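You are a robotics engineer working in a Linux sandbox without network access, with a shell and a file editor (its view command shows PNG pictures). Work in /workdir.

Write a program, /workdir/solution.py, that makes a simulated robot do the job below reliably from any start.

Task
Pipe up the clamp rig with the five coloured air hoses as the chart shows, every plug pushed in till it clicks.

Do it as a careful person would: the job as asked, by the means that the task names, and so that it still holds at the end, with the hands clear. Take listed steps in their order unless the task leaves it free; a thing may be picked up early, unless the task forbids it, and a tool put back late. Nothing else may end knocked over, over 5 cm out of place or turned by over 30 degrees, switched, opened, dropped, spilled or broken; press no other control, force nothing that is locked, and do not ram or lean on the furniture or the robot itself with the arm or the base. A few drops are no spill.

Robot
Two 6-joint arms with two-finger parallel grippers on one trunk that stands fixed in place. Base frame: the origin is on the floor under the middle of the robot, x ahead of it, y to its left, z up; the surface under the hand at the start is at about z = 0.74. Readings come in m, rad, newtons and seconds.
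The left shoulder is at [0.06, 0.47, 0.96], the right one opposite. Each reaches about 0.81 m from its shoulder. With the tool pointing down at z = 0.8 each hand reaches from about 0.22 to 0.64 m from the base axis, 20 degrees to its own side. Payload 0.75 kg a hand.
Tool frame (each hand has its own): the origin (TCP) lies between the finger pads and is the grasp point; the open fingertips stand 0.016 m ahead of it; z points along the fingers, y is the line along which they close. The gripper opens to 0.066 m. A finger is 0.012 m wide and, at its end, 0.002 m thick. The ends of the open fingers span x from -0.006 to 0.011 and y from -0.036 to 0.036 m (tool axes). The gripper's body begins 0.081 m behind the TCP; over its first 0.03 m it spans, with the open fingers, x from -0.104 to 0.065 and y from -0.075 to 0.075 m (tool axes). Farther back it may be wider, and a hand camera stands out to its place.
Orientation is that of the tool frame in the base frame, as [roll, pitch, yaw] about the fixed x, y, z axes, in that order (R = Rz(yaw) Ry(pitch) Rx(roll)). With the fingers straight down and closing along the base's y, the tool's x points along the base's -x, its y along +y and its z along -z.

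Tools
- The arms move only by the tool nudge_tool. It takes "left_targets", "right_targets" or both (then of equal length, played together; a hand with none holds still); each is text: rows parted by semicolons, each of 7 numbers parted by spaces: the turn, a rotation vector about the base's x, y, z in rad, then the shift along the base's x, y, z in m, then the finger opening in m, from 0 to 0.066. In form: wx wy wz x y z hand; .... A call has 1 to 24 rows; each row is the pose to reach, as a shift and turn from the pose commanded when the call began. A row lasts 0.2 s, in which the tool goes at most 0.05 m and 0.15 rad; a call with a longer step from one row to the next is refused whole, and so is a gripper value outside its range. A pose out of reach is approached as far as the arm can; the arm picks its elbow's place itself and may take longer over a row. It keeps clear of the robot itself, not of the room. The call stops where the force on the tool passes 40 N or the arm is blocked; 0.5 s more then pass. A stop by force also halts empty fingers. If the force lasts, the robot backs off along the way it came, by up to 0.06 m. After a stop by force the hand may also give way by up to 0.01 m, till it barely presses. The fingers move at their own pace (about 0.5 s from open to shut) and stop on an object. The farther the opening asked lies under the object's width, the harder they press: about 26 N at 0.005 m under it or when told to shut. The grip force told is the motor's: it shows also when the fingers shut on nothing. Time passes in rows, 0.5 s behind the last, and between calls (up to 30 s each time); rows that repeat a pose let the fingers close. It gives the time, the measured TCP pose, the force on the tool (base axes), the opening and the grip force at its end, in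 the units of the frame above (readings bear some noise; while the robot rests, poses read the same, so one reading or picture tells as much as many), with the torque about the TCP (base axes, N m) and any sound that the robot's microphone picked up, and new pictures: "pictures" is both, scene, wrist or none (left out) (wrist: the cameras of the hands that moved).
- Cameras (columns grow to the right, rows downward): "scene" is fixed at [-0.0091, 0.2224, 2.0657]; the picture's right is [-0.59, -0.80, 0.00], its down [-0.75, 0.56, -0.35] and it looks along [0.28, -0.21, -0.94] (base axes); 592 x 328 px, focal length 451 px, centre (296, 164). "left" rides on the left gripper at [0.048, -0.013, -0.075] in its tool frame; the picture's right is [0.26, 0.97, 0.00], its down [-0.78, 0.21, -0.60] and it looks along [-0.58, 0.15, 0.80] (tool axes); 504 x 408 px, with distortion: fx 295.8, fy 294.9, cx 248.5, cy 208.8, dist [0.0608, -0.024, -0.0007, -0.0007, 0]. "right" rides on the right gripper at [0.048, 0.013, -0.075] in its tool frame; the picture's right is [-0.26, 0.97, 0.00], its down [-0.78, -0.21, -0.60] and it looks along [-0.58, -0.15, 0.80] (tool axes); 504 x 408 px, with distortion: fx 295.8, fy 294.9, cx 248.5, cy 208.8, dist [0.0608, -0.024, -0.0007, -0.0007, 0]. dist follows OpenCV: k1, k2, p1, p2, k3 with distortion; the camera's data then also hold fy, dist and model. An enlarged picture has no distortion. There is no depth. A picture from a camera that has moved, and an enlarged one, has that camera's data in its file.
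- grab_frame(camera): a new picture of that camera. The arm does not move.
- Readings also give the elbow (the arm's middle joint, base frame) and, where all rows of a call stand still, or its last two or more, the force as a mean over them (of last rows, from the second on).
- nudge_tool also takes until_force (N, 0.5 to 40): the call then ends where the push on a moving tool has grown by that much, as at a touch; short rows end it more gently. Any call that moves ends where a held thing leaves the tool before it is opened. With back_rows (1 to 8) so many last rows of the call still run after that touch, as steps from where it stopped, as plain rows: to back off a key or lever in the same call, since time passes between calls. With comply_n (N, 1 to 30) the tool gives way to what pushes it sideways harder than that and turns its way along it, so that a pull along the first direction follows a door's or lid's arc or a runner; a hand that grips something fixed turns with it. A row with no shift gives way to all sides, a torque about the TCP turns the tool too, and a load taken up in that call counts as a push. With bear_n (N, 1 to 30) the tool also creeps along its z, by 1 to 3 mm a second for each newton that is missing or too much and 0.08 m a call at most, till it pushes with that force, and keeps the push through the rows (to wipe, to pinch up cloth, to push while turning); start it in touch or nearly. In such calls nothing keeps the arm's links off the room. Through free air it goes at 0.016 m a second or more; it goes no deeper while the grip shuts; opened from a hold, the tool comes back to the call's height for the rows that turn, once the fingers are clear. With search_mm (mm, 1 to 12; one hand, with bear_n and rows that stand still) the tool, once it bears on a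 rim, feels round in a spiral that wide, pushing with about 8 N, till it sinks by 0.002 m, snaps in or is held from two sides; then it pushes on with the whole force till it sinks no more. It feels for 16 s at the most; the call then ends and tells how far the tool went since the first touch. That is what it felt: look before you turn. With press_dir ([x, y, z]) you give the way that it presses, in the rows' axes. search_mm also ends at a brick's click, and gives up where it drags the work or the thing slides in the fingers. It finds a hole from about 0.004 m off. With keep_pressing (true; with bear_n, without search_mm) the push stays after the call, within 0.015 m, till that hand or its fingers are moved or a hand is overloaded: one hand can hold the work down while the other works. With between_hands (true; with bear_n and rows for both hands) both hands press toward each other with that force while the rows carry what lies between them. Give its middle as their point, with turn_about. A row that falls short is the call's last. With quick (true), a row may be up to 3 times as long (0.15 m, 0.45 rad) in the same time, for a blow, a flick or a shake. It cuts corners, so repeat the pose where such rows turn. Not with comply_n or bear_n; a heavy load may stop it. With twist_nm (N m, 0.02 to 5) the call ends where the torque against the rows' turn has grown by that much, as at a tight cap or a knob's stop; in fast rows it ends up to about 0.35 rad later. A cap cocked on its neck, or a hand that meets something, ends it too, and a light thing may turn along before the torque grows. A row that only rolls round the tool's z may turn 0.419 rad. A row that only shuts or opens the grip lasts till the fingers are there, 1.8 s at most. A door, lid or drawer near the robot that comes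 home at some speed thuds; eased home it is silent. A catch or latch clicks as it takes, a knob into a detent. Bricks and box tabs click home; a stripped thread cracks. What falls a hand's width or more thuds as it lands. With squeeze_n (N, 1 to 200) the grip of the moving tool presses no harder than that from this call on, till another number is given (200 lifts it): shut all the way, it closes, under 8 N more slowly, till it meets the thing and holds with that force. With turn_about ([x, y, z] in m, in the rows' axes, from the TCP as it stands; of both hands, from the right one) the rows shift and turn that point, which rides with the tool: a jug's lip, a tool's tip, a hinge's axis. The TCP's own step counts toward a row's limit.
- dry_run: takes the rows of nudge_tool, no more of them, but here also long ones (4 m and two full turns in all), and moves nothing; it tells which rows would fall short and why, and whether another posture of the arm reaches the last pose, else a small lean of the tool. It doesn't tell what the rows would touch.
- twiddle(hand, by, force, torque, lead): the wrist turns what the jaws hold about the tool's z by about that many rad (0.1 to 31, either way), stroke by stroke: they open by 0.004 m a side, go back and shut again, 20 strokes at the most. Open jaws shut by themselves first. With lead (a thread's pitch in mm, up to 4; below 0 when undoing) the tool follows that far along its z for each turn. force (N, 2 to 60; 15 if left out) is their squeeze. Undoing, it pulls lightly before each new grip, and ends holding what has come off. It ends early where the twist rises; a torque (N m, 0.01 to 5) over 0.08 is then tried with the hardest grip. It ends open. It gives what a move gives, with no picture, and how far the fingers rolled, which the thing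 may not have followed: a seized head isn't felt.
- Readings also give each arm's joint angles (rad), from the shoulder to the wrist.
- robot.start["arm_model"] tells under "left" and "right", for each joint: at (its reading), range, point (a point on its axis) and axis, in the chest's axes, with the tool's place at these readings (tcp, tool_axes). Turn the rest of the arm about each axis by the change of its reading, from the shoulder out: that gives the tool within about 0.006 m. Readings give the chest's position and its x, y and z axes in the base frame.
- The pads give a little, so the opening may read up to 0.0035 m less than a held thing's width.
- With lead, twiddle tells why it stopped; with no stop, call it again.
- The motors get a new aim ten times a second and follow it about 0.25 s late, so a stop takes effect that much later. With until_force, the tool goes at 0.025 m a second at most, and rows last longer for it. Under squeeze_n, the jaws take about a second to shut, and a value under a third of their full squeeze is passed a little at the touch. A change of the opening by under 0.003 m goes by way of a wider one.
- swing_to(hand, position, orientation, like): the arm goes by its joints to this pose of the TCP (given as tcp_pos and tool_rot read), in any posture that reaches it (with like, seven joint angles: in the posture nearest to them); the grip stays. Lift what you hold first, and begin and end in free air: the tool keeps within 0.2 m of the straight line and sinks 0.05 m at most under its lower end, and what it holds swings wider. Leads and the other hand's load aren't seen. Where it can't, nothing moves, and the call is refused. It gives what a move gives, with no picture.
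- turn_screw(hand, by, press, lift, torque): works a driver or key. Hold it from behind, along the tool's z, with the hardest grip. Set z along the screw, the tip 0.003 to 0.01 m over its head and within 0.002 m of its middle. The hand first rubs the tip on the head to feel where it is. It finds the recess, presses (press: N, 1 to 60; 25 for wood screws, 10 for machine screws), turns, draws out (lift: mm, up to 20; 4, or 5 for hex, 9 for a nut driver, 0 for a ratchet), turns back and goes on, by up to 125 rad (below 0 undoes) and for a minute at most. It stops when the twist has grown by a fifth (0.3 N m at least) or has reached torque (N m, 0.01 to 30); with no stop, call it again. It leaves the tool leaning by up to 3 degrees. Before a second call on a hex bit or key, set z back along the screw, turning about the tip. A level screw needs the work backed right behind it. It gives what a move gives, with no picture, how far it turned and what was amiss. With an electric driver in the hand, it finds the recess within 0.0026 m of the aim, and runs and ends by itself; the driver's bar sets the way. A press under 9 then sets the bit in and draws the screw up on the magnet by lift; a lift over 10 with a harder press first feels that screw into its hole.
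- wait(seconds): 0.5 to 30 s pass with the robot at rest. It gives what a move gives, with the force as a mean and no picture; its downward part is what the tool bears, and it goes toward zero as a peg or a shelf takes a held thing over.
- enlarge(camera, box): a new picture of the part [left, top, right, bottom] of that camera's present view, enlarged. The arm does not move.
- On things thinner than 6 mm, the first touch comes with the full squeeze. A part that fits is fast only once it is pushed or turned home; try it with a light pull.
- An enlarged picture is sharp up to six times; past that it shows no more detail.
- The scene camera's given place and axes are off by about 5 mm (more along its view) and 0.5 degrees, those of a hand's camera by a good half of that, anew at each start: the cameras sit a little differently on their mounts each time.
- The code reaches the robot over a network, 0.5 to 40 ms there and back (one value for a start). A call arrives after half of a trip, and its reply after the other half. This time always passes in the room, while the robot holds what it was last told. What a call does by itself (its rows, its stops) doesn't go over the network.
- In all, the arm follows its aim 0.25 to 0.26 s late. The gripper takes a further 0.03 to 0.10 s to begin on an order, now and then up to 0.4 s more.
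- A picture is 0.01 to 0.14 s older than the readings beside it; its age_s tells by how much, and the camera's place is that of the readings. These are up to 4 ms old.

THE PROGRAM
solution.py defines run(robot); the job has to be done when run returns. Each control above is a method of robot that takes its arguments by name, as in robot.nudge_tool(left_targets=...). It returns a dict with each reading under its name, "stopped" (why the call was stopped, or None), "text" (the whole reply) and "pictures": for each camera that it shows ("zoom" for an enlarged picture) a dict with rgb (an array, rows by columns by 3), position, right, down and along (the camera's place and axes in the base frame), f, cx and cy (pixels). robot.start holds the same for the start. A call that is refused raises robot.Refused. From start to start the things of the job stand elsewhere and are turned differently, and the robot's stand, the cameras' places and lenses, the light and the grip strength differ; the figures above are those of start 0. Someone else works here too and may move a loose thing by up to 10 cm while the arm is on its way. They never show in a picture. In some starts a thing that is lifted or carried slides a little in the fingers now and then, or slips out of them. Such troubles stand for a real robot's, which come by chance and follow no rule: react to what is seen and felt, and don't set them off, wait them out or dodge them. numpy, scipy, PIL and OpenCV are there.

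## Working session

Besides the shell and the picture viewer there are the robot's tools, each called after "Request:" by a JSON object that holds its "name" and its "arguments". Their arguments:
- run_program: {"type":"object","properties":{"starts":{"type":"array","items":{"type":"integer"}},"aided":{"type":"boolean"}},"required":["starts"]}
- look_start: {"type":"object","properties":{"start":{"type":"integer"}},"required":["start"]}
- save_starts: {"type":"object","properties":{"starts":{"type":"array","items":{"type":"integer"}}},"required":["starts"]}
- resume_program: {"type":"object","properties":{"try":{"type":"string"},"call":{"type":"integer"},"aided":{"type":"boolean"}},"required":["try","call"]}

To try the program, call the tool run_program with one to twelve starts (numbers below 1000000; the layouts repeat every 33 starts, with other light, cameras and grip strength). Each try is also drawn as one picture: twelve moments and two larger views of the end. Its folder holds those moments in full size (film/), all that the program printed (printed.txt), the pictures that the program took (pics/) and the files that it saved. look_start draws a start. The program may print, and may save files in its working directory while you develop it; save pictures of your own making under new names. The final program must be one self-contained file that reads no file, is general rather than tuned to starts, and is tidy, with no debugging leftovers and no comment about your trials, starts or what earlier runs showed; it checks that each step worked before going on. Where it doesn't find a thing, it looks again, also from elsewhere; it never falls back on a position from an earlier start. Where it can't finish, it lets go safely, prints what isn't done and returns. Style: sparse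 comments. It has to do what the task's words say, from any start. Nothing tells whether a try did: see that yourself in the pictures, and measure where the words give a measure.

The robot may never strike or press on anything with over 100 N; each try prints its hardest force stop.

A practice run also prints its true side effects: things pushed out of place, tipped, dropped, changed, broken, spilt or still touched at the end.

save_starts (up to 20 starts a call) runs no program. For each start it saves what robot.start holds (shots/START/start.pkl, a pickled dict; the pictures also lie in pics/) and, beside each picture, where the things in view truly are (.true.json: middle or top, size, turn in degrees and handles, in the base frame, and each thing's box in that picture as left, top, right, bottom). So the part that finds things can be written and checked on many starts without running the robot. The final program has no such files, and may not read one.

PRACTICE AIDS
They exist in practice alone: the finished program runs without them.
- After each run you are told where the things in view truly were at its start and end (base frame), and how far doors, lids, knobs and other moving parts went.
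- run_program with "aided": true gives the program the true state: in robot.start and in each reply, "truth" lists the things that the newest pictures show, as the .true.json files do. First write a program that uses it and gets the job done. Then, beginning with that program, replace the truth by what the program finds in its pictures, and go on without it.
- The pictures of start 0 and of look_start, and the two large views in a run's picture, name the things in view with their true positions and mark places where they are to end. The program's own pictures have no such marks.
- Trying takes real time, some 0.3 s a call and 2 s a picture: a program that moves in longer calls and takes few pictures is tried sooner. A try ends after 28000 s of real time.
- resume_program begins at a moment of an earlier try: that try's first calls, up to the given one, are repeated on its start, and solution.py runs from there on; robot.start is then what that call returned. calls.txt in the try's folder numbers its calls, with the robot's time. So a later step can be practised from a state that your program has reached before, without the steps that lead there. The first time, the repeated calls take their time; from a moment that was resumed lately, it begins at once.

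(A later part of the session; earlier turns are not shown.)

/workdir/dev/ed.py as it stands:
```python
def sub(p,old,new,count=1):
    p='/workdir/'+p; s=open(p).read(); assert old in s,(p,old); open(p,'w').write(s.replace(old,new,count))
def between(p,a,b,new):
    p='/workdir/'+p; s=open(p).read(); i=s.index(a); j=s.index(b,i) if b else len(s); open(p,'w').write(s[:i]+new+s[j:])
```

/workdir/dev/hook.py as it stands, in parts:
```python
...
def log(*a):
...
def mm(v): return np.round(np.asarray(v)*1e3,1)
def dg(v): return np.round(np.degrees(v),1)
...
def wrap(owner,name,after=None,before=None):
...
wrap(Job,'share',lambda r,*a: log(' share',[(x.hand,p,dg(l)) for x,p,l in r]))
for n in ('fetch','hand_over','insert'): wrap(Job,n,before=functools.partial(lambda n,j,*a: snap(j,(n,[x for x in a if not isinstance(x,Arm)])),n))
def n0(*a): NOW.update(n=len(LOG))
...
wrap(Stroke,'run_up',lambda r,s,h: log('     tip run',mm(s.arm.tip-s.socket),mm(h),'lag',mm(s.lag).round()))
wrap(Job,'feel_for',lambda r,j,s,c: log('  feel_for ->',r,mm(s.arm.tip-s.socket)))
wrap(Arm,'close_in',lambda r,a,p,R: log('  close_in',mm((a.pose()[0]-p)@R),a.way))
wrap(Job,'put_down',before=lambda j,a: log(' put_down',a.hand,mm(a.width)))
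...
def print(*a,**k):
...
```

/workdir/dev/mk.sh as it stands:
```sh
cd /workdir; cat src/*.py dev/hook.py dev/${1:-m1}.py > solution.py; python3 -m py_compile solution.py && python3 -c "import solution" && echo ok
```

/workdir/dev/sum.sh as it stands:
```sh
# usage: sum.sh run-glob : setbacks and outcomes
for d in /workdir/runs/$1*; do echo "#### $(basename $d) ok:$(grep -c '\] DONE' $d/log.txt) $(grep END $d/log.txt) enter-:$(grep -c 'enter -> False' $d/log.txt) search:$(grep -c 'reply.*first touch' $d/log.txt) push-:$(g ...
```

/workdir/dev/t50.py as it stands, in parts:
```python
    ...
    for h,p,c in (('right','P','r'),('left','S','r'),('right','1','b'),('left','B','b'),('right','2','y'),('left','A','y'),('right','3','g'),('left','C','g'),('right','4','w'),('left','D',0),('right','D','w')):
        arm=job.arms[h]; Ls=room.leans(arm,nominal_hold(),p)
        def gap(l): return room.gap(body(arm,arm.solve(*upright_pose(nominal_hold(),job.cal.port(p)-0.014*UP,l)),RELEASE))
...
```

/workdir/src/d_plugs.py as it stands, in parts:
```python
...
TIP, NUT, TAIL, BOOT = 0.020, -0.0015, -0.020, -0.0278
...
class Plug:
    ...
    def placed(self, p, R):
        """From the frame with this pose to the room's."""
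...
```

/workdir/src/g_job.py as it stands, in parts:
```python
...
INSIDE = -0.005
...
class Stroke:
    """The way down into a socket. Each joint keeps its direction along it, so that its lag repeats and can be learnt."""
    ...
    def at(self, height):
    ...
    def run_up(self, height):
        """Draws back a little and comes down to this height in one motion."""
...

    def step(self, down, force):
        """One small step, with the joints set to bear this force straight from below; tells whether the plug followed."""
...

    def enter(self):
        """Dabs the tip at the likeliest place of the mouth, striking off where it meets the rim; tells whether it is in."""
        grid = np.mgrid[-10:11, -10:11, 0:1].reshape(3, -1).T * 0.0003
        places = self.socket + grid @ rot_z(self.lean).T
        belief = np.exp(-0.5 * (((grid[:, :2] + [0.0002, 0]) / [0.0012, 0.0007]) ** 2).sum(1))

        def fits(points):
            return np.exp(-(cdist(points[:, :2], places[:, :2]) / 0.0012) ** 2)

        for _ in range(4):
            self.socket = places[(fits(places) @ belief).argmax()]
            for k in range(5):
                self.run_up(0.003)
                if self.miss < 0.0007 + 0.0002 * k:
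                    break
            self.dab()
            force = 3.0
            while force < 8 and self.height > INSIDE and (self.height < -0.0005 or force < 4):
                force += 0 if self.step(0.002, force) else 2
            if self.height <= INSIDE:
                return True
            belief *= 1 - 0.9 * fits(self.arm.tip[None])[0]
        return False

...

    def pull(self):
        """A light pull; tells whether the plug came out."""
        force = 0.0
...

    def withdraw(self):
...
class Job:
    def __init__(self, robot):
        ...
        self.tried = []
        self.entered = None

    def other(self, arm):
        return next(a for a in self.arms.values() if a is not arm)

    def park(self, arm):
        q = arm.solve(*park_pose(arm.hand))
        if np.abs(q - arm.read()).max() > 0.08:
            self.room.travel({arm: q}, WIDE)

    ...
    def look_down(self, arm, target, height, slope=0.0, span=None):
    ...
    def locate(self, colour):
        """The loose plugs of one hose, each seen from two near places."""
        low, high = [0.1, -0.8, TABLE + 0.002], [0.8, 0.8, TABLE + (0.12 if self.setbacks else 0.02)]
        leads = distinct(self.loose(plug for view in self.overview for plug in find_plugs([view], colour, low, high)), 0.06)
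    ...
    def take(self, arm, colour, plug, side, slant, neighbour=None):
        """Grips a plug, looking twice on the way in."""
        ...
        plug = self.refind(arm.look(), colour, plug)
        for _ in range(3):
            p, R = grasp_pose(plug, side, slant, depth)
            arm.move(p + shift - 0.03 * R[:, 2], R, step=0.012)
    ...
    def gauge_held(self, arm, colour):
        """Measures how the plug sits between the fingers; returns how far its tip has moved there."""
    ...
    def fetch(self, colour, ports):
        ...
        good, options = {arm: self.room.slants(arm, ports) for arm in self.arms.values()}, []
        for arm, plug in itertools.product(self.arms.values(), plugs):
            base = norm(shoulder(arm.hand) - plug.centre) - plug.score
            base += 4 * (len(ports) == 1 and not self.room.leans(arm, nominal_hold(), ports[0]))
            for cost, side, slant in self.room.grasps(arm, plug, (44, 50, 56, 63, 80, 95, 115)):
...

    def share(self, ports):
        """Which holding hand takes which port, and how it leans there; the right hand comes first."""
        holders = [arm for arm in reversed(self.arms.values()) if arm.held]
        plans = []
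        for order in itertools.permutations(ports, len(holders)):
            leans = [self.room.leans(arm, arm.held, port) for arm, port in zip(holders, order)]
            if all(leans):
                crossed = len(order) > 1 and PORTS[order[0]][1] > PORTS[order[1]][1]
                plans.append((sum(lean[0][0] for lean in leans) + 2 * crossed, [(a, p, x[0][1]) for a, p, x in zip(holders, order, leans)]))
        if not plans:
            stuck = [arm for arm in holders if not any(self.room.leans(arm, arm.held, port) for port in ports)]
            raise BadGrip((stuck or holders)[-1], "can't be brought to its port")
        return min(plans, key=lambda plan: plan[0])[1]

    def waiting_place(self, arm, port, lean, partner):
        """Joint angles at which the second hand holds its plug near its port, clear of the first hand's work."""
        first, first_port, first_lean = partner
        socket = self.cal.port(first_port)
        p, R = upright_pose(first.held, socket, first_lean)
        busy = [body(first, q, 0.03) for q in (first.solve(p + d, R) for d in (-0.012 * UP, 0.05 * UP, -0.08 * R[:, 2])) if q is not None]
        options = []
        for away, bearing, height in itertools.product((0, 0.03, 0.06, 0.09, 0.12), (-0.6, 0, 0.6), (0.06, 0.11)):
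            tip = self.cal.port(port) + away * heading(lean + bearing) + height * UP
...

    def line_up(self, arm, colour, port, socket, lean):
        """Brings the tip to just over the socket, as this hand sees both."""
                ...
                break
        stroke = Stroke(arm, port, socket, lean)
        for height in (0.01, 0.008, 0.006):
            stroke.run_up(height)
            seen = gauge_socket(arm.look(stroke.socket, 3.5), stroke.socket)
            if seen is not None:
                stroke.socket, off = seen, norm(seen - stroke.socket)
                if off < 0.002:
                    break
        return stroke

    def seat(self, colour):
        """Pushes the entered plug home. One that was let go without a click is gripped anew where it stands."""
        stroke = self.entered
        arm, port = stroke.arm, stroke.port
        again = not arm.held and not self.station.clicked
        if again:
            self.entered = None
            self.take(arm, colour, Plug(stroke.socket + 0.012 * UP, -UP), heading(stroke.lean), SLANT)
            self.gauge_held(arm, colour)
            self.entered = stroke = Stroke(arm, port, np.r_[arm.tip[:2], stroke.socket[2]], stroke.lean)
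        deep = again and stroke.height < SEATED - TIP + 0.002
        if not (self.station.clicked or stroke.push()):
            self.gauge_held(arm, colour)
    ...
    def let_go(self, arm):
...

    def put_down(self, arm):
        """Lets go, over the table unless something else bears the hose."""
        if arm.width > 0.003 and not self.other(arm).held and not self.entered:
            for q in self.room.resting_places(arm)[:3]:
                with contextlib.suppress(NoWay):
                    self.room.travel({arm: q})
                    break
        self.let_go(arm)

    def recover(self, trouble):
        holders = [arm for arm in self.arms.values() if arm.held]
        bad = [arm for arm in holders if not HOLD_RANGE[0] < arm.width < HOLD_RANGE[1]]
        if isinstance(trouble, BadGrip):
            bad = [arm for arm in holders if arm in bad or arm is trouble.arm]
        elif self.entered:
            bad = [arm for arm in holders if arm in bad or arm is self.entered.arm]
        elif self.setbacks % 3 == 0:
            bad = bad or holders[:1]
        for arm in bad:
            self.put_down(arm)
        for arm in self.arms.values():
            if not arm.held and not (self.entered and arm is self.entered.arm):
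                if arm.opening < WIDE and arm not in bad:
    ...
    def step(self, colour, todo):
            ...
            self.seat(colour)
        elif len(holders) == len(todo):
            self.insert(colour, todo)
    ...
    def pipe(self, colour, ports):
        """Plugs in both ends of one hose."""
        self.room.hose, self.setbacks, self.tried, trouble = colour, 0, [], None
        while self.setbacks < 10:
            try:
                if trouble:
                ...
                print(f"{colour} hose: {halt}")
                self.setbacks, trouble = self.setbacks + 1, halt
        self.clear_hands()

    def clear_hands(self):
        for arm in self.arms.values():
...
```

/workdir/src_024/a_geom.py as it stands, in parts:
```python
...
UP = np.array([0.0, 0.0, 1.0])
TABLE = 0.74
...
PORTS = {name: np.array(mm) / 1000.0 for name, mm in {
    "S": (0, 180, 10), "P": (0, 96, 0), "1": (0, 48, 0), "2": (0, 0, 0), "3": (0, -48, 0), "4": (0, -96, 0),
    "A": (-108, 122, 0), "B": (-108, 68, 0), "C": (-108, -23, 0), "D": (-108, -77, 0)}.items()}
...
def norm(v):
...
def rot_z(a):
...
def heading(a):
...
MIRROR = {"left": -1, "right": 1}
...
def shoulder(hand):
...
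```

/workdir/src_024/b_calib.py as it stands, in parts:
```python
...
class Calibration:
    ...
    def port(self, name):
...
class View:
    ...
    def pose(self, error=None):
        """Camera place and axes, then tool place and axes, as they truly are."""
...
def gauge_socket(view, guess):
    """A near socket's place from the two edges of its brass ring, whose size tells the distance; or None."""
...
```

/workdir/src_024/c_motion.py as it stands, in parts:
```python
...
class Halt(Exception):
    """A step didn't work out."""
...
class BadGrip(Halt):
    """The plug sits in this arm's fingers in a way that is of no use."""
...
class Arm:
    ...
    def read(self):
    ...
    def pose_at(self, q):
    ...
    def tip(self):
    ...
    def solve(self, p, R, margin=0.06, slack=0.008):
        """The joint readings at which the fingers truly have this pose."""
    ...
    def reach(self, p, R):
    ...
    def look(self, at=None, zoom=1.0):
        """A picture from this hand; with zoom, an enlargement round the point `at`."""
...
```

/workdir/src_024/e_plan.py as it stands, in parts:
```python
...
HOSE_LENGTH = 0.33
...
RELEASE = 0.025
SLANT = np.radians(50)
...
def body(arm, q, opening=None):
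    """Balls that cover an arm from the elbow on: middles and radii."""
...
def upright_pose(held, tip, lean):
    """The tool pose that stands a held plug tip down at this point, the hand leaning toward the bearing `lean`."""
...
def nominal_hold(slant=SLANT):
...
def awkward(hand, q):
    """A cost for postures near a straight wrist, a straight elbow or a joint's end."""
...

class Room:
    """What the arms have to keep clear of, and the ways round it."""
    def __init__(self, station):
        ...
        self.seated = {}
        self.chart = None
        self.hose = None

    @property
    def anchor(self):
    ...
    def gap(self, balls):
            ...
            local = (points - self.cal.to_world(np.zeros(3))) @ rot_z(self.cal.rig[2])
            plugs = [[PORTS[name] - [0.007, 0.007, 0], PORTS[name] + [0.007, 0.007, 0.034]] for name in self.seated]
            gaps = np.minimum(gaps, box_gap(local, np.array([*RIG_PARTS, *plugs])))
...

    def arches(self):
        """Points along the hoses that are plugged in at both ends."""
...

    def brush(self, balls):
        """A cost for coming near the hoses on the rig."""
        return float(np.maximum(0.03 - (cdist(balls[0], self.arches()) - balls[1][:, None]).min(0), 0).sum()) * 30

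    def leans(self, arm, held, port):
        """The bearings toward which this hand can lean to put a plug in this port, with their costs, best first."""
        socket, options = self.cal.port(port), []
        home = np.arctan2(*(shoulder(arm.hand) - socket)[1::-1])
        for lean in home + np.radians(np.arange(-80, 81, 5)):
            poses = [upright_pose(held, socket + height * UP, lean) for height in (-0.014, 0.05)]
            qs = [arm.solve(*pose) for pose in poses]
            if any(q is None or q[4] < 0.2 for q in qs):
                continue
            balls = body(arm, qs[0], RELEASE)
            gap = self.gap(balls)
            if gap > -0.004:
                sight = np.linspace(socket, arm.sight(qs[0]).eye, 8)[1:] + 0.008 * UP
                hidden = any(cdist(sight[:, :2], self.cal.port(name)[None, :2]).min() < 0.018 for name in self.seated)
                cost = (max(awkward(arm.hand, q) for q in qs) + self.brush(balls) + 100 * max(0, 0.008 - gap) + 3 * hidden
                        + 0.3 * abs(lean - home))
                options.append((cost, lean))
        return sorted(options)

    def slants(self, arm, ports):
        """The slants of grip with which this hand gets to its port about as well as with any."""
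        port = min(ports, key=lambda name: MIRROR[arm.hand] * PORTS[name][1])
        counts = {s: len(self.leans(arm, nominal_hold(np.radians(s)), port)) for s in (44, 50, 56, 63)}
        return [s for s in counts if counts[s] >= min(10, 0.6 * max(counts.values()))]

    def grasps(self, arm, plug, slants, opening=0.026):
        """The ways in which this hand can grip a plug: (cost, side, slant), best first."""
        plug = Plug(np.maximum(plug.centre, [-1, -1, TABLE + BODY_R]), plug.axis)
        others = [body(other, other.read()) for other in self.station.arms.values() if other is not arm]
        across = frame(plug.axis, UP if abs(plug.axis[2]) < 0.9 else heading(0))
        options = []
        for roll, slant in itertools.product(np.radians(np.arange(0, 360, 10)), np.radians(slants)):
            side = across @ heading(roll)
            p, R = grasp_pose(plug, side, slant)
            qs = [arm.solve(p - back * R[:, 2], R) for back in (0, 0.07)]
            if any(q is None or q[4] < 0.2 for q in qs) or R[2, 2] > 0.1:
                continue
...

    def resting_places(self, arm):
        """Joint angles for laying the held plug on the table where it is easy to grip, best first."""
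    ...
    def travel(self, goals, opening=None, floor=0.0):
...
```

```bash
cd /workdir; python3 - <<'E'
exec(open('/workdir/dev/ed.py').read())
f='src/e_plan.py'
sub(f,"PORTS[name] + [0.007, 0.007, 0.034]]","PORTS[name] + [0.007, 0.007, 0.06]]")
sub(f,'''        self.chart = None
        self.hose = None
''','''        self.chart = None
        self.hose = None
        self.blind = []
''')
sub(f,'''class Room:''','''def arch(a, b):
    """Points along a hose whose plugs stand at these two places."""
    s = np.linspace(0, np.pi, 15)[:, None]
    return a + (b - a) * (1 - np.cos(s)) / 2 + UP * (0.036 + (HOSE_LENGTH - 0.5 * norm(b - a)) / 2 * np.sin(s))


class Room:''')
between(f,'    def arches(self)','    def grasps','''    def brush(self, balls):
        """A cost for coming near the hoses that are plugged in at both ends."""
        arches = [arch(self.cal.port(a), self.cal.port(b)) for a, b in itertools.combinations(self.seated, 2)
                  if self.seated[a] == self.seated[b]]
        if not arches:
            return 0.0
        return float(np.maximum(0.03 - (cdist(balls[0], np.vstack(arches)) - balls[1][:, None]).min(0), 0).sum()) * 30

    def leans(self, arm, held, socket):
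        """The bearings toward which this hand can lean to put a plug in a socket, with their costs, best first."""
        options = []
        home = np.arctan2(*(shoulder(arm.hand) - socket)[1::-1])
        for lean in home + np.radians(np.arange(-80, 81, 5)):
            poses = [upright_pose(held, socket + height * UP, lean) for height in (-0.014, 0.05)]
            qs = [arm.solve(*pose) for pose in poses]
            if any(q is None or q[4] < 0.2 for q in qs):
                continue
            balls = body(arm, qs[0], RELEASE)
            gap = self.gap(balls)
            if gap > 0:
                sight = np.linspace(socket, arm.sight(qs[0]).eye, 8)[1:] + 0.008 * UP
                hidden = any(cdist(sight[:, :2], self.cal.port(name)[None, :2]).min() < 0.018 for name in self.seated)
                hidden += sum(norm(place - socket) < 0.02 and abs(bearing - lean) < 0.4 for place, bearing in self.blind)
                cost = (max(awkward(arm.hand, q) for q in qs) + self.brush(balls) + 150 * max(0, 0.008 - gap) + 3 * hidden
                        + 0.3 * abs(lean - home))
                options.append((cost, lean))
        return sorted(options)

    def hands_for(self, port):
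        """The arms that can plug this port about as well as any."""
        leans = {arm: self.leans(arm, nominal_hold(), self.cal.port(port)) for arm in self.station.arms.values()}
        costs = {arm: options[0][0] for arm, options in leans.items() if options}
        return [arm for arm in costs if costs[arm] < min(costs.values()) + 1.5]

    def slants(self, arm, ports):
        """The slants of grip with which this hand gets to its port about as well as with any."""
        socket = self.cal.port(min(ports, key=lambda name: MIRROR[arm.hand] * PORTS[name][1]))
        counts = {s: len(self.leans(arm, nominal_hold(np.radians(s)), socket)) for s in (44, 50, 56, 63)}
        return [s for s in counts if counts[s] >= min(10, 0.6 * max(counts.values())) or not counts[50]]

''')
sub(f,'''    def resting_places(self, arm):''','''    def standing_places(self, arm, takers):
        """Joint angles for standing the held plug on its tip, under the arch of its hose, where one of these arms can grip it."""
        options = []
        for span, bearing in itertools.product((0.14, 0.17, 0.2, 0.23), np.radians(range(75, 286, 15))):
            spot = (self.anchor + span * heading(bearing)) * [1, 1, 0] + (TABLE + 0.02) * UP
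            mine = self.gap((spot[None] + 0.018 * UP, 0)) > 0.03 and self.leans(arm, arm.held, spot)
            theirs = mine and [lean for taker in takers for lean in self.leans(taker, nominal_hold(), spot)]
            if theirs:
                cost = mine[0][0] + min(theirs)[0] + 15 * abs(span - 0.16) + self.brush((arch(self.anchor - 0.04 * UP, spot), np.zeros(15)))
                options.append((cost, arm.reach(*upright_pose(arm.held, spot - 0.014 * UP, mine[0][1]))))
        return [q for _, q in sorted(options, key=lambda option: option[0])]

    def lying_places(self, arm):''')

f='src/g_job.py'
between(f,'    def dab','    def step(self, down','')
between(f,'    def enter','    def pull','''    def enter(self):
        """Leads the tip into the socket's mouth, starting over if it strays on the way; tells whether it is in."""
        for bound in (0.0017, 0.0017, 0.002, np.inf):
            for k in range(5):
                self.run_up(0.003)
                if self.miss < 0.0007 + 0.0002 * k:
                    break
            force = 0.0
            while self.miss < bound or self.height < -0.002:
                if force > 7 or self.height <= INSIDE:
                    return self.height <= INSIDE
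                force += 0 if self.step(0.002, force) else 2

    def push(self):
        """Presses harder wherever the plug stands still, till it clicks or begins to tip over in the fingers."""
        station, force = self.arm.station, 4.0
        while not station.clicked and force < 26 and self.height > -0.021 and self.miss < 0.006:
            force += 0 if self.step(0.0025, force) else 3
        if station.clicked:
            self.step(0.002, 6)
        return station.clicked

''')
sub(f,'''            base += 4 * (len(ports) == 1 and not self.room.leans(arm, nominal_hold(), ports[0]))''','''            base += 4 * (arm not in wanted)''')
sub(f,'''        for arm, plug in itertools.product(self.arms.values(), plugs):''','''        wanted = self.room.hands_for(ports[0]) if len(ports) == 1 else good
        for arm, plug in itertools.product(self.arms.values(), plugs):''')
sub(f,"TABLE + (0.12 if self.setbacks else 0.02)]","TABLE + (0.12 if self.setbacks or self.room.anchor is not None else 0.02)]")
between(f,'    def share','    def waiting_place','''    def share(self, ports):
        """Which holding hand takes which port, and how it leans there; the right hand comes first."""
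        hands = {port: self.room.hands_for(port) for port in ports}
        holders = [arm for arm in reversed(self.arms.values()) if arm.held]
        able = [arm for arm in holders if any(arm in hands[port] for port in ports)] or holders
        leans = {(arm, port): arm in hands[port] and self.room.leans(arm, arm.held, self.cal.port(port)) for arm in able for port in ports}
        plans = []
        for order in itertools.permutations(ports, len(able)):
            pairs = list(zip(able, order))
            if all(leans[pair] for pair in pairs):
                crossed = len(order) > 1 and PORTS[order[0]][1] > PORTS[order[1]][1]
                cost = sum(leans[pair][0][0] for pair in pairs) + 2 * crossed - 40 * PORTS[order[0]][0] * (len(able) < len(holders))
                plans.append((cost, [(*pair, leans[pair][0][1]) for pair in pairs]))
        if not plans:
            stuck = [arm for arm in able if not any(leans[arm, port] for port in ports)]
            raise BadGrip((stuck or able)[-1], "can't be brought to its port")
        plan = min(plans, key=lambda plan: plan[0])[1]
        # A hand that has no port within easy reach only bears its end for the time being.
        return plan + [(arm, next(p for p in ports if p != plan[0][1]), -2.5 * MIRROR[arm.hand]) for arm in holders if arm not in able]

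''')
sub(f,"itertools.product((0, 0.03, 0.06, 0.09, 0.12), (-0.6, 0, 0.6), (0.06, 0.11))","itertools.product((0, 0.03, 0.06, 0.09, 0.12, 0.15), (-0.6, 0, 0.6), (0.06, 0.11))")
between(f,'        for _ in range(3):\n            stroke = self.line_up','    def line_up','''        for back, aside in ((-0.2, 0), (-1.2, 0), (0.8, 0), (-0.4, 1), (-0.4, -1)):
            stroke = self.line_up(arm, colour, port, socket, lean)
            socket, stroke.socket = stroke.socket, stroke.socket + rot_z(lean) @ [back, aside, 0] / 1000
            if stroke.enter():
                self.entered = stroke
                return
            stroke.withdraw()
        raise Halt(f"the {colour} plug didn't go into port {port}")

''')
between(f,'        stroke = Stroke(arm, port, socket, lean)\n        for height','    def seat','''        stroke = Stroke(arm, port, socket, lean)
        for height in (0.01, 0.008, 0.006):
            stroke.run_up(height)
            seen = gauge_socket(arm.look(stroke.socket, 3.5), stroke.socket)
            if seen is not None:
                stroke.socket, off = seen, norm(seen - stroke.socket)
                if off < 0.002:
                    break
        if stroke.socket is socket:
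            self.room.blind.append((socket, lean))
            stroke.withdraw()
            raise Halt(f"port {port} is hidden")
        return stroke

''')
sub(f,'''            self.take(arm, colour, Plug(stroke.socket + 0.012 * UP, -UP), heading(stroke.lean), SLANT)
            self.gauge_held(arm, colour)
            self.entered = stroke = Stroke(arm, port, np.r_[arm.tip[:2], stroke.socket[2]], stroke.lean)''','''            lean = min(self.room.leans(arm, nominal_hold(), stroke.socket), default=(0, stroke.lean))[1]
            self.take(arm, colour, Plug(stroke.socket + 0.012 * UP, -UP), heading(lean), SLANT)
            self.gauge_held(arm, colour)
            self.entered = stroke = Stroke(arm, port, np.r_[arm.tip[:2], stroke.socket[2]], lean)''')
sub(f,"        if not (self.station.clicked or stroke.push()):","        if not (stroke.push() if arm.held else self.station.clicked):")
between(f,'    def put_down','    def recover','''    def put_down(self, arm):
        """Lets go, over the table unless something else bears the hose."""
        if arm.width > 0.003 and not self.other(arm).held and not self.entered:
            places = self.room.lying_places(arm)[:3]
            if self.room.anchor is not None:
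                places[:0] = self.room.standing_places(arm, self.takers)[:3]
            for q in places:
                with contextlib.suppress(NoWay):
                    self.room.travel({arm: q})
                    break
        self.let_go(arm)

    def pass_on(self, arm):
        """Sets the last plug of a hose down for the other hand."""
        held = arm.held
        self.put_down(arm)
        p, R = arm.pose()
        spot = held.placed(p + 0.08 * R[:, 2], R).centre
        self.park(arm)
        self.overview = [view for view in [self.look_down(self.other(arm), spot, 0.27)] if view]

''')
sub(f,'''        elif len(holders) == len(todo):''','''        elif len(holders) == len(todo) == 1 and holders[0] not in self.takers:
            self.pass_on(holders[0])
        elif len(holders) == len(todo):''')
sub(f,'''        while self.setbacks < 10:
            try:''','''        for _ in range(40):
            try:''')
sub(f,'''                self.setbacks, trouble = self.setbacks + 1, halt
''','''                self.setbacks, trouble = self.setbacks + 1, halt
                if self.setbacks == 10:
                    break
''')
sub(f,'''        self.room.hose, self.setbacks, self.tried, trouble = colour, 0, [], None
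''','''        self.room.hose, self.room.blind, self.ports, self.setbacks, self.tried, trouble = colour, [], ports, 0, [], None
''')
sub(f,'''        self.entered = None

    def other''','''        self.entered = None
        self.ports = []

    @property
    def takers(self):
        """The arms that are fit for a port that the present hose still needs."""
        return {arm for port in self.ports if port not in self.room.seated for arm in self.room.hands_for(port)}

    def other''')
sub(f,"wanted = self.room.hands_for(ports[0]) if len(ports) == 1 else good","wanted = self.takers if len(ports) == 1 else good")
sub('dev/hook.py',"wrap(Job,'feel_for',lambda r,j,s,c: log('  feel_for ->',r,mm(s.arm.tip-s.socket)))\n","wrap(Room,'standing_places',lambda r,room,a,t: log('  standing',len(r),r and mm(a.held.placed(*a.pose_at(r[0])).at(TIP))))\n")
sub('dev/hook.py',"('fetch','hand_over','insert')","('fetch','hand_over','insert','pass_on')")
E
sed -i 's/room.leans(arm,nominal_hold(),p)/room.leans(arm,nominal_hold(),job.cal.port(p))/' dev/t50.py
cat >> dev/t50.py <<'E'
    room.seated={p:c for p,c in room.seated.items() if p not in 'D4'}; room.hose='w'; L,R=job.arms['left'],job.arms['right']; L.held=R.held=nominal_hold()
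    plan=job.share(['4','D']); print('   ',[(a.hand,p,dg(l)) for a,p,l in plan],'wait',mm(L.held.placed(*L.pose_at(job.waiting_place(*plan[1],plan[0]))).at(TIP)-job.cal.port('4')).round())
    room.seated['4']='w'; t=time.time(); S=room.standing_places(L,[R]); print('    stand',len(S),[mm(L.held.placed(*L.pose_at(q)).at(TIP)-job.cal.port('4')).round()[:2].tolist() for q in S[:3]],round(time.time()-t,1))
E
python3 dev/t50.py | sed 's/np.float64//g'
```

```text
024_start27 [468. -82.] rP:23/-155/9/9/0.1 lS:28/112/9/9/0.1 r1:29/-108/9/9/0.1 lB:23/97/9/9/0.1 r2:22/-112/9/9/0.1 lA:21/100/9/9/0.1 r3:26/-115/9/9/0.1 lC:10/168/9/9/0.5 r4:24/-125/9/9/0.1 lD:4/156/5/5/2.7 rD:30/-154/9/9/0.1
    [('right', '4', (-124.6)), ('left', 'D', (143.2))] wait [-168.   20.   60.]
    stand 6 [[-222.0, 60.0], [-230.0, -0.0], [-193.0, -52.0]] 1.6
024_start8 [525. -88.] rP:18/-159/9/9/0.1 lS:29/121/9/9/0.1 r1:22/-112/9/9/0.1 lB:25/106/9/9/0.1 r2:21/-116/9/9/0.1 lA:24/109/9/9/0.1 r3:26/-119/9/9/0.1 lC:9/162/9/9/0.7 r4:22/-123/9/9/0.1 lD:1/144/1/1/4.1 rD:30/-164/9/9/0.1
    [('right', '4', (-123.4)), ('left', 'D', (143.2))] wait [-168.   22.   60.]
    stand 6 [[-193.0, 52.0], [-200.0, 0.0], [-222.0, 60.0]] 1.8
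024_start11 [568. -87.] rP:15/-157/9/9/0.1 lS:22/118/9/9/0.1 r1:17/-115/9/9/0.1 lB:22/104/9/9/0.1 r2:17/-118/9/9/0.1 lA:23/108/9/9/0.1 r3:24/-122/9/9/0.1 lC:7/160/9/9/1.2 r4:21/-126/9/9/0.1 lD:0 rD:26/-168/9/9/0.1
    [('right', '4', (-125.5)), ('left', 'D', (143.2))] wait [-168.   21.   60.]
    stand 6 [[-193.0, 52.0], [-222.0, 60.0], [-173.0, 100.0]] 1.8
023_start20 [520.  16.] rP:5/-128/9/9/0.8 lS:28/124/9/9/0.1 r1:15/-151/9/9/0.3 lB:28/108/9/9/0.1 r2:16/-108/9/9/0.1 lA:25/157/9/9/0.1 r3:21/-111/9/9/0.1 lC:14/166/9/9/0.2 r4:23/-115/9/9/0.1 lD:11/174/9/9/0.7 rD:26/-156/9/9/0.1
    [('right', '4', (-114.7)), ('left', 'D', (173.6))] wait [-153.   59.   60.]
    stand 11 [[-193.0, -52.0], [-193.0, 52.0], [-147.0, -85.0]] 3.0
023_start3 [464. -37.] rP:17/-152/9/9/0.1 lS:28/116/9/9/0.1 r1:22/-155/9/9/0.1 lB:24/99/9/9/0.1 r2:23/-108/9/9/0.1 lA:24/103/9/9/0.1 r3:28/-111/9/9/0.1 lC:13/169/9/9/0.3 r4:24/-115/9/9/0.1 lD:7/167/9/9/1.2 rD:28/-155/9/9/0.1
    [('right', '4', (-115.1)), ('left', 'D', (166.9))] wait [-148.   64.   60.]
    stand 9 [[-147.0, -85.0], [-222.0, 60.0], [-193.0, -52.0]] 2.3
```

```bash
cd /workdir; python3 - <<'E'
exec(open('/workdir/dev/ed.py').read())
f='src/g_job.py'
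sub(f,'''        """Lets go, over the table unless something else bears the hose."""''','''        """Lets go, over the table unless something else bears the hose; returns where."""''')
between(f,'''                    break
        self.let_go(arm)

    def pass_on''','    def recover','''                    break
        spot = arm.pose()[0]
        self.let_go(arm)
        return spot

    def pass_on(self, arm):
        """Sets the last plug of a hose down for the other hand."""
        spot = self.put_down(arm)
        self.park(arm)
        view = self.look_down(self.other(arm), spot, 0.27)
        self.overview = [view] if view else []

''')
E
sh dev/mk.sh m1
```

```text
ok
```

Request:
{"name": "run_program", "arguments": {"starts": [1,2,4,6,7,9,10,12], "aided": true}}

```text
start 1: the program ran to its end; ended at 813 s after 519 calls; force stops 0; side effects: none; picture: runs/026_start1/film.png
truly, at the start (base frame, m): red air hose middle [0.467, -0.302, 0.744]; red hose plug middle [0.36, -0.271, 0.747], turned 153.0 degrees; red hose plug middle [0.379, -0.234, 0.747], turned 154.0 degrees; blue air hose middle [0.442, 0.375, 0.744]; blue hose plug middle [0.339, 0.33, 0.747], turned -168.0 degrees; blue hose plug middle [0.33, 0.371, 0.747], turned -167.0 degrees; yellow air hose middle [0.431, -0.372, 0.744]; yellow hose plug middle [0.321, -0.39, 0.747], turned 178.0 degrees; yellow hose plug middle [0.322, -0.348, 0.747], turned 179.0 degrees; green air hose middle [0.39, 0.275, 0.744]; white air hose middle [0.261, -0.09, 0.744]; white hose plug middle [0.26, 0.022, 0.747], turned 79.0 degrees; white hose plug middle [0.301, 0.015, 0.747], turned 80.0 degrees
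truly, at the end (base frame, m): red air hose middle [0.522, 0.1, 0.914]; red hose plug middle [0.518, 0.061, 0.8], turned 28.0 degrees; red hose plug middle [0.517, 0.145, 0.81], turned -34.0 degrees; blue air hose middle [0.475, 0.042, 0.902]; blue hose plug middle [0.518, 0.013, 0.8], turned 84.0 degrees; blue hose plug middle [0.41, 0.033, 0.801], turned -65.0 degrees; yellow air hose middle [0.473, 0.031, 0.902]; yellow hose plug middle [0.518, -0.034, 0.8], turned 61.0 degrees; yellow hose plug middle [0.41, 0.087, 0.8], turned -100.0 degrees; green air hose middle [0.466, -0.075, 0.907]; green hose plug middle [0.41, -0.058, 0.801], turned -16.0 degrees; green hose plug middle [0.518, -0.082, 0.8], turned -76.0 degrees; white air hose middle [0.46, -0.127, 0.899]; white hose plug middle [0.41, -0.112, 0.801], turned 136.0 degrees; white hose plug middle [0.517, -0.131, 0.8], turned 73.0 degrees

start 2: the program ran to its end; ended at 1020 s after 597 calls; force stops 1, the hardest at 40 N; side effects: none; picture: runs/026_start2/film.png
truly, at the start (base frame, m): red air hose middle [0.404, -0.198, 0.784]; red hose plug middle [0.341, -0.266, 0.748], turned 147.0 degrees; red hose plug middle [0.316, -0.233, 0.748], turned 147.0 degrees; blue air hose middle [0.421, 0.245, 0.744]; blue hose plug middle [0.32, 0.292, 0.747], turned 144.0 degrees; blue hose plug middle [0.344, 0.326, 0.747], turned 144.0 degrees; yellow air hose middle [0.526, -0.375, 0.744]; yellow hose plug middle [0.439, -0.446, 0.747], turned -152.0 degrees; yellow hose plug middle [0.419, -0.409, 0.747], turned -151.0 degrees; green air hose middle [0.417, 0.131, 0.753]; green hose plug middle [0.308, 0.113, 0.748], turned -13.0 degrees; green hose plug middle [0.315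, 0.155, 0.747], turned 172.0 degrees; white air hose middle [0.267, -0.142, 0.744]; white hose plug middle [0.263, -0.03, 0.747], turned 81.0 degrees; white hose plug middle [0.304, -0.037, 0.747], turned 81.0 degrees; hose chart middle [0.687, -0.024, 0.873], turned -87.0 degrees
truly, at the end (base frame, m): red air hose middle [0.532, 0.013, 0.873]; red hose plug middle [0.518, 0.011, 0.8], turned 77.0 degrees; red hose plug middle [0.518, 0.095, 0.811], turned 86.0 degrees; blue air hose middle [0.46, -0.017, 0.907]; blue hose plug middle [0.41, -0.017, 0.801], turned -78.0 degrees; blue hose plug middle [0.518, -0.037, 0.8], turned -124.0 degrees; yellow air hose middle [0.471, -0.019, 0.896]; yellow hose plug middle [0.411, 0.037, 0.801], turned 76.0 degrees; yellow hose plug middle [0.517, -0.085, 0.8], turned 82.0 degrees; green air hose middle [0.469, -0.11, 0.905]; green hose plug middle [0.41, -0.108, 0.801], turned -14.0 degrees; green hose plug middle [0.518, -0.133, 0.8], turned -70.0 degrees; white air hose middle [0.456, -0.17, 0.901]; white hose plug middle [0.409, -0.162, 0.8], turned 177.0 degrees; white hose plug middle [0.518, -0.181, 0.8], turned 67.0 degrees

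start 4: the program ran to its end; ended at 835 s after 502 calls; force stops 0; side effects: none; picture: runs/026_start4/film.png
truly, at the start (base frame, m): red air hose middle [0.374, -0.295, 0.744]; red hose plug middle [0.268, -0.258, 0.747], turned 150.0 degrees; red hose plug middle [0.288, -0.224, 0.748], turned 91.0 degrees; blue air hose middle [0.381, 0.27, 0.744]; blue hose plug middle [0.27, 0.295, 0.747], turned 150.0 degrees; blue hose plug middle [0.291, 0.332, 0.747], turned 149.0 degrees; yellow air hose middle [0.444, -0.44, 0.744]; yellow hose plug middle [0.332, -0.428, 0.747], turned 163.0 degrees; yellow hose plug middle [0.344, -0.388, 0.747], turned 164.0 degrees; green air hose middle [0.557, 0.206, 0.744]; green hose plug middle [0.447, 0.184, 0.747], turned -180.0 degrees; green hose plug middle [0.447, 0.226, 0.747], turned 170.0 degrees; white air hose middle [0.287, -0.173, 0.744]; white hose plug middle [0.281, -0.078, 0.747], turned 73.0 degrees; white hose plug middle [0.321, -0.09, 0.747], turned 68.0 degrees
truly, at the end (base frame, m): red air hose middle [0.522, 0.048, 0.914]; red hose plug middle [0.518, 0.011, 0.8], turned 71.0 degrees; red hose plug middle [0.518, 0.095, 0.81], turned -76.0 degrees; blue air hose middle [0.472, -0.03, 0.907]; blue hose plug middle [0.41, -0.017, 0.8], turned -81.0 degrees; blue hose plug middle [0.518, -0.037, 0.8], turned -75.0 degrees; yellow air hose middle [0.459, -0.023, 0.897]; yellow hose plug middle [0.41, 0.037, 0.8], turned 105.0 degrees; yellow hose plug middle [0.518, -0.084, 0.8], turned 66.0 degrees; green air hose middle [0.47, -0.111, 0.907]; green hose plug middle [0.518, -0.132, 0.8], turned 98.0 degrees; green hose plug middle [0.41, -0.108, 0.8], turned -12.0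 degrees; white air hose middle [0.447, -0.193, 0.874]; white hose plug middle [0.41, -0.162, 0.8], turned -137.0 degrees; white hose plug middle [0.518, -0.181, 0.8], turned 71.0 degrees

start 6: the program ran to its end; ended at 2121 s after 984 calls; force stops 0; side effects: none; picture: runs/026_start6/film.png
truly, at the start (base frame, m): red air hose middle [0.368, -0.261, 0.744]; red hose plug middle [0.272, -0.258, 0.747], turned -176.0 degrees; red hose plug middle [0.269, -0.216, 0.747], turned 178.0 degrees; blue air hose middle [0.401, 0.381, 0.744]; blue hose plug middle [0.32, 0.305, 0.747], turned -148.0 degrees; blue hose plug middle [0.297, 0.34, 0.747], turned -147.0 degrees; yellow air hose middle [0.444, -0.454, 0.744]; yellow hose plug middle [0.333, -0.436, 0.747], turned 160.0 degrees; yellow hose plug middle [0.348, -0.397, 0.747], turned 161.0 degrees; green air hose middle [0.423, 0.192, 0.744]; green hose plug middle [0.313, 0.173, 0.747], turned 178.0 degrees; green hose plug middle [0.314, 0.215, 0.747], turned 179.0 degrees; white air hose middle [0.276, -0.127, 0.744]; white hose plug middle [0.265, -0.013, 0.747], turned 117.0 degrees; hose chart middle [0.701, -0.089, 0.873], turned -103.0 degrees
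truly, at the end (base frame, m): red air hose middle [0.458, 0.039, 0.902]; red hose plug middle [0.468, 0.011, 0.8], turned 11.0 degrees; red hose plug middle [0.468, 0.095, 0.811], turned -96.0 degrees; blue air hose middle [0.425, -0.011, 0.903]; blue hose plug middle [0.468, -0.037, 0.8], turned 97.0 degrees; blue hose plug middle [0.36, -0.017, 0.8], turned -70.0 degrees; yellow air hose middle [0.426, -0.021, 0.903]; yellow hose plug middle [0.468, -0.085, 0.8], turned 68.0 degrees; yellow hose plug middle [0.36, 0.037, 0.8], turned -62.0 degrees; green air hose middle [0.423, -0.078, 0.892]; green hose plug middle [0.468, -0.132, 0.8], turned 97.0 degrees; green hose plug middle [0.36, -0.107, 0.801], turned -15.0 degrees; white air hose middle [0.438, -0.098, 0.855]; white hose plug middle [0.421, -0.128, 0.763], turned 23.0 degrees; white hose plug middle [0.468, -0.18, 0.801], turned 50.0 degrees; hose chart middle [0.701, -0.089, 0.873], turned -103.0 degrees

start 7: the program ran to its end; ended at 937 s after 538 calls; force stops 0; side effects: none; picture: runs/026_start7/film.png
truly, at the start (base frame, m): red air hose middle [0.485, -0.274, 0.744]; red hose plug middle [0.381, -0.315, 0.747], turned -170.0 degrees; red hose plug middle [0.374, -0.274, 0.747], turned -169.0 degrees; blue air hose middle [0.393, 0.375, 0.744]; blue hose plug middle [0.287, 0.339, 0.747], turned -173.0 degrees; blue hose plug middle [0.281, 0.38, 0.747], turned -171.0 degrees; yellow air hose middle [0.465, -0.473, 0.744]; yellow hose plug middle [0.36, -0.433, 0.747], turned 149.0 degrees; yellow hose plug middle [0.381, -0.398, 0.747], turned 149.0 degrees; green air hose middle [0.458, 0.241, 0.744]; green hose plug middle [0.364, 0.18, 0.747], turned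 -159.0 degrees; green hose plug middle [0.348, 0.219, 0.747], turned -157.0 degrees; white air hose middle [0.272, -0.098, 0.744]; white hose plug middle [0.231, 0.005, 0.747], turned 102.0 degrees; white hose plug middle [0.272, 0.014, 0.747], turned 103.0 degrees
truly, at the end (base frame, m): red air hose middle [0.472, 0.048, 0.915]; red hose plug middle [0.468, 0.011, 0.8], turned 20.0 degrees; red hose plug middle [0.467, 0.095, 0.811], turned -42.0 degrees; blue air hose middle [0.421, -0.015, 0.905]; blue hose plug middle [0.468, -0.037, 0.8], turned 95.0 degrees; blue hose plug middle [0.36, -0.016, 0.801], turned -72.0 degrees; yellow air hose middle [0.431, -0.016, 0.898]; yellow hose plug middle [0.467, -0.085, 0.8], turned 66.0 degrees; yellow hose plug middle [0.36, 0.037, 0.8], turned -110.0 degrees; green air hose middle [0.418, -0.112, 0.908]; green hose plug middle [0.468, -0.133, 0.8], turned 100.0 degrees; white air hose middle [0.419, -0.146, 0.897]; white hose plug middle [0.36, -0.162, 0.8], turned 121.0 degrees; white hose plug middle [0.468, -0.181, 0.8], turned 46.0 degrees

start 9: the program ran to its end; ended at 1051 s after 694 calls; force stops 0; side effects: none; picture: runs/026_start9/film.png
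truly, at the start (base frame, m): red air hose middle [0.324, -0.319, 0.744]; blue air hose middle [0.35, 0.363, 0.744]; blue hose plug middle [0.254, 0.307, 0.747], turned -161.0 degrees; blue hose plug middle [0.239, 0.346, 0.747], turned -160.0 degrees; yellow air hose middle [0.473, -0.443, 0.744]; yellow hose plug middle [0.373, -0.395, 0.747], turned 141.0 degrees; yellow hose plug middle [0.395, -0.362, 0.749], turned 92.0 degrees; green air hose middle [0.485, 0.164, 0.744]; green hose plug middle [0.372, 0.163, 0.747], turned 168.0 degrees; green hose plug middle [0.381, 0.204, 0.747], turned 168.0 degrees; white air hose middle [0.272, -0.158, 0.744]; white hose plug middle [0.214, -0.071, 0.747], turned 128.0 degrees; white hose plug middle [0.248, -0.046, 0.747], turned 126.0 degrees; hose chart middle [0.688, -0.147, 0.873], turned -103.0 degrees
truly, at the end (base frame, m): red air hose middle [0.474, 0.046, 0.914]; red hose plug middle [0.468, 0.011, 0.8], turned 24.0 degrees; red hose plug middle [0.468, 0.095, 0.811], turned -86.0 degrees; blue air hose middle [0.421, -0.015, 0.905]; blue hose plug middle [0.468, -0.037, 0.8], turned 100.0 degrees; blue hose plug middle [0.36, -0.017, 0.801], turned -76.0 degrees; yellow air hose middle [0.432, -0.014, 0.897]; yellow hose plug middle [0.468, -0.085, 0.8], turned 67.0 degrees; yellow hose plug middle [0.36, 0.037, 0.801], turned -110.0 degrees; green air hose middle [0.42, -0.11, 0.906]; green hose plug middle [0.468, -0.133, 0.8], turned 99.0 degrees; green hose plug middle [0.36, -0.107, 0.8], turned -5.0 degrees; white air hose middle [0.437, -0.212, 0.835]; white hose plug middle [0.36, -0.162, 0.8], turned 86.0 degrees; white hose plug middle [0.467, -0.181, 0.801], turned 33.0 degrees

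start 10: the program ran to its end; ended at 1574 s after 842 calls; force stops 0; side effects: ar red hose b is still touched; picture: runs/026_start10/film.png
truly, at the start (base frame, m): red air hose middle [0.354, -0.262, 0.745]; red hose plug middle [0.323, -0.231, 0.748], turned 33.0 degrees; red hose plug middle [0.301, -0.198, 0.748], turned -143.0 degrees; blue air hose middle [0.404, 0.253, 0.751]; blue hose plug middle [0.331, 0.335, 0.748], turned -58.0 degrees; blue hose plug middle [0.347, 0.347, 0.747], turned 134.0 degrees; yellow air hose middle [0.534, -0.408, 0.744]; yellow hose plug middle [0.433, -0.458, 0.747], turned -165.0 degrees; yellow hose plug middle [0.422, -0.417, 0.747], turned -164.0 degrees; green air hose middle [0.376, 0.249, 0.746]; green hose plug middle [0.301, 0.168, 0.748], turned 131.0 degrees; green hose plug middle [0.283, 0.189, 0.748], turned 145.0 degrees; white air hose middle [0.281, -0.169, 0.744]; white hose plug middle [0.269, -0.085, 0.747], turned 79.0 degrees; white hose plug middle [0.31, -0.094, 0.747], turned 83.0 degrees
truly, at the end (base frame, m): red air hose middle [0.235, -0.179, 1.04]; red hose plug middle [0.221, -0.156, 0.932], turned -13.0 degrees; red hose plug middle [0.239, -0.104, 1.126], turned -29.0 degrees; blue air hose middle [0.462, -0.032, 0.908]; blue hose plug middle [0.41, -0.017, 0.801], turned -74.0 degrees; blue hose plug middle [0.518, -0.037, 0.8], turned -121.0 degrees; yellow air hose middle [0.477, -0.019, 0.902]; yellow hose plug middle [0.518, -0.085, 0.8], turned 60.0 degrees; yellow hose plug middle [0.41, 0.037, 0.801], turned -52.0 degrees; green air hose middle [0.471, -0.111, 0.907]; green hose plug middle [0.518, -0.133, 0.8], turned 81.0 degrees; green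 hose plug middle [0.41, -0.107, 0.801], turned -14.0 degrees; white air hose middle [0.433, -0.194, 0.843]; white hose plug middle [0.41, -0.162, 0.8], turned -109.0 degrees; white hose plug middle [0.518, -0.181, 0.8], turned 55.0 degrees

start 12: the program ran to its end; ended at 2324 s after 1143 calls; force stops 5, the hardest at 40 N; side effects: none; picture: runs/026_start12/film.png
truly, at the start (base frame, m): red air hose middle [0.545, -0.278, 0.744]; red hose plug middle [0.442, -0.322, 0.747], turned -168.0 degrees; red hose plug middle [0.433, -0.281, 0.747], turned -167.0 degrees; blue air hose middle [0.512, 0.313, 0.744]; blue hose plug middle [0.404, 0.342, 0.747], turned 154.0 degrees; blue hose plug middle [0.422, 0.38, 0.747], turned 155.0 degrees; yellow air hose middle [0.448, -0.521, 0.744]; yellow hose plug middle [0.342, -0.483, 0.747], turned 150.0 degrees; yellow hose plug middle [0.363, -0.447, 0.747], turned 151.0 degrees; green air hose middle [0.485, 0.19, 0.744]; green hose plug middle [0.373, 0.19, 0.747], turned 168.0 degrees; green hose plug middle [0.381, 0.232, 0.747], turned 169.0 degrees; white air hose middle [0.282, -0.193, 0.744]; white hose plug middle [0.273, -0.081, 0.747], turned 83.0 degrees; white hose plug middle [0.315, -0.086, 0.747], turned 84.0 degrees
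truly, at the end (base frame, m): red air hose middle [0.526, 0.045, 0.913]; red hose plug middle [0.518, 0.011, 0.8], turned 21.0 degrees; red hose plug middle [0.518, 0.094, 0.81], turned -95.0 degrees; blue air hose middle [0.46, -0.017, 0.907]; blue hose plug middle [0.41, -0.017, 0.8], turned -90.0 degrees; blue hose plug middle [0.518, -0.037, 0.8], turned -104.0 degrees; yellow air hose middle [0.47, -0.018, 0.894]; yellow hose plug middle [0.41, 0.037, 0.8], turned 67.0 degrees; yellow hose plug middle [0.518, -0.085, 0.8], turned 74.0 degrees; green air hose middle [0.469, -0.112, 0.907]; green hose plug middle [0.41, -0.108, 0.8], turned -18.0 degrees; white air hose middle [0.456, -0.159, 0.881]; white hose plug middle [0.519, -0.18, 0.802], turned 56.0 degrees; white hose plug middle [0.41, -0.161, 0.802], turned 85.0 degrees; hose chart middle [0.768, 0.027, 0.873], turned -87.0 degrees
```

```bash
cd /workdir && ls && wc -l src/*.py && cat dev/sum.sh && cat dev/rg.sh && cat dev/mk.sh
```

```text
__pycache__
dev
pics
runs
shots
solution.py
src
src_024
start0
  115 src/a_geom.py
  278 src/b_calib.py
  248 src/c_motion.py
  307 src/d_plugs.py
  280 src/e_plan.py
  129 src/f_survey.py
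  537 src/g_job.py
 1894 total
# usage: sum.sh run-glob : setbacks and outcomes
for d in /workdir/runs/$1*; do echo "#### $(basename $d) ok:$(grep -c '\] DONE' $d/log.txt) $(grep END $d/log.txt) enter-:$(grep -c 'enter -> False' $d/log.txt) search:$(grep -c 'reply.*first touch' $d/log.txt) push-:$(grep -c 'push -> False' $d/log.txt)"; grep "PRINT\|FAILED\|ENOUGH\|Error\|REFUSED" $d/log.txt | grep -v "All five" | sed 's/np.float64//g; s/PRINT //; s/a move was stopped: stopped in//' | cut -c1-${2:-125} | uniq -c -f1 | sed "s,^ *1 ,,; s,^ *,,"; done
# usage: rg.sh run lo hi : full log between calls
awk -v lo=$2 -v hi=$3 '{n=$1; gsub(/[\[\]]/,"",n); if (n+0>=lo && n+0<=hi) print}' /workdir/runs/$1*/log.txt | grep -v "None ..stops so far" | sed 's/np.float64//g; s/  */ /g' | cut -c1-${4:-150}
cd /workdir; cat src/*.py dev/hook.py dev/${1:-m1}.py > solution.py; python3 -m py_compile solution.py && python3 -c "import solution" && echo ok
```

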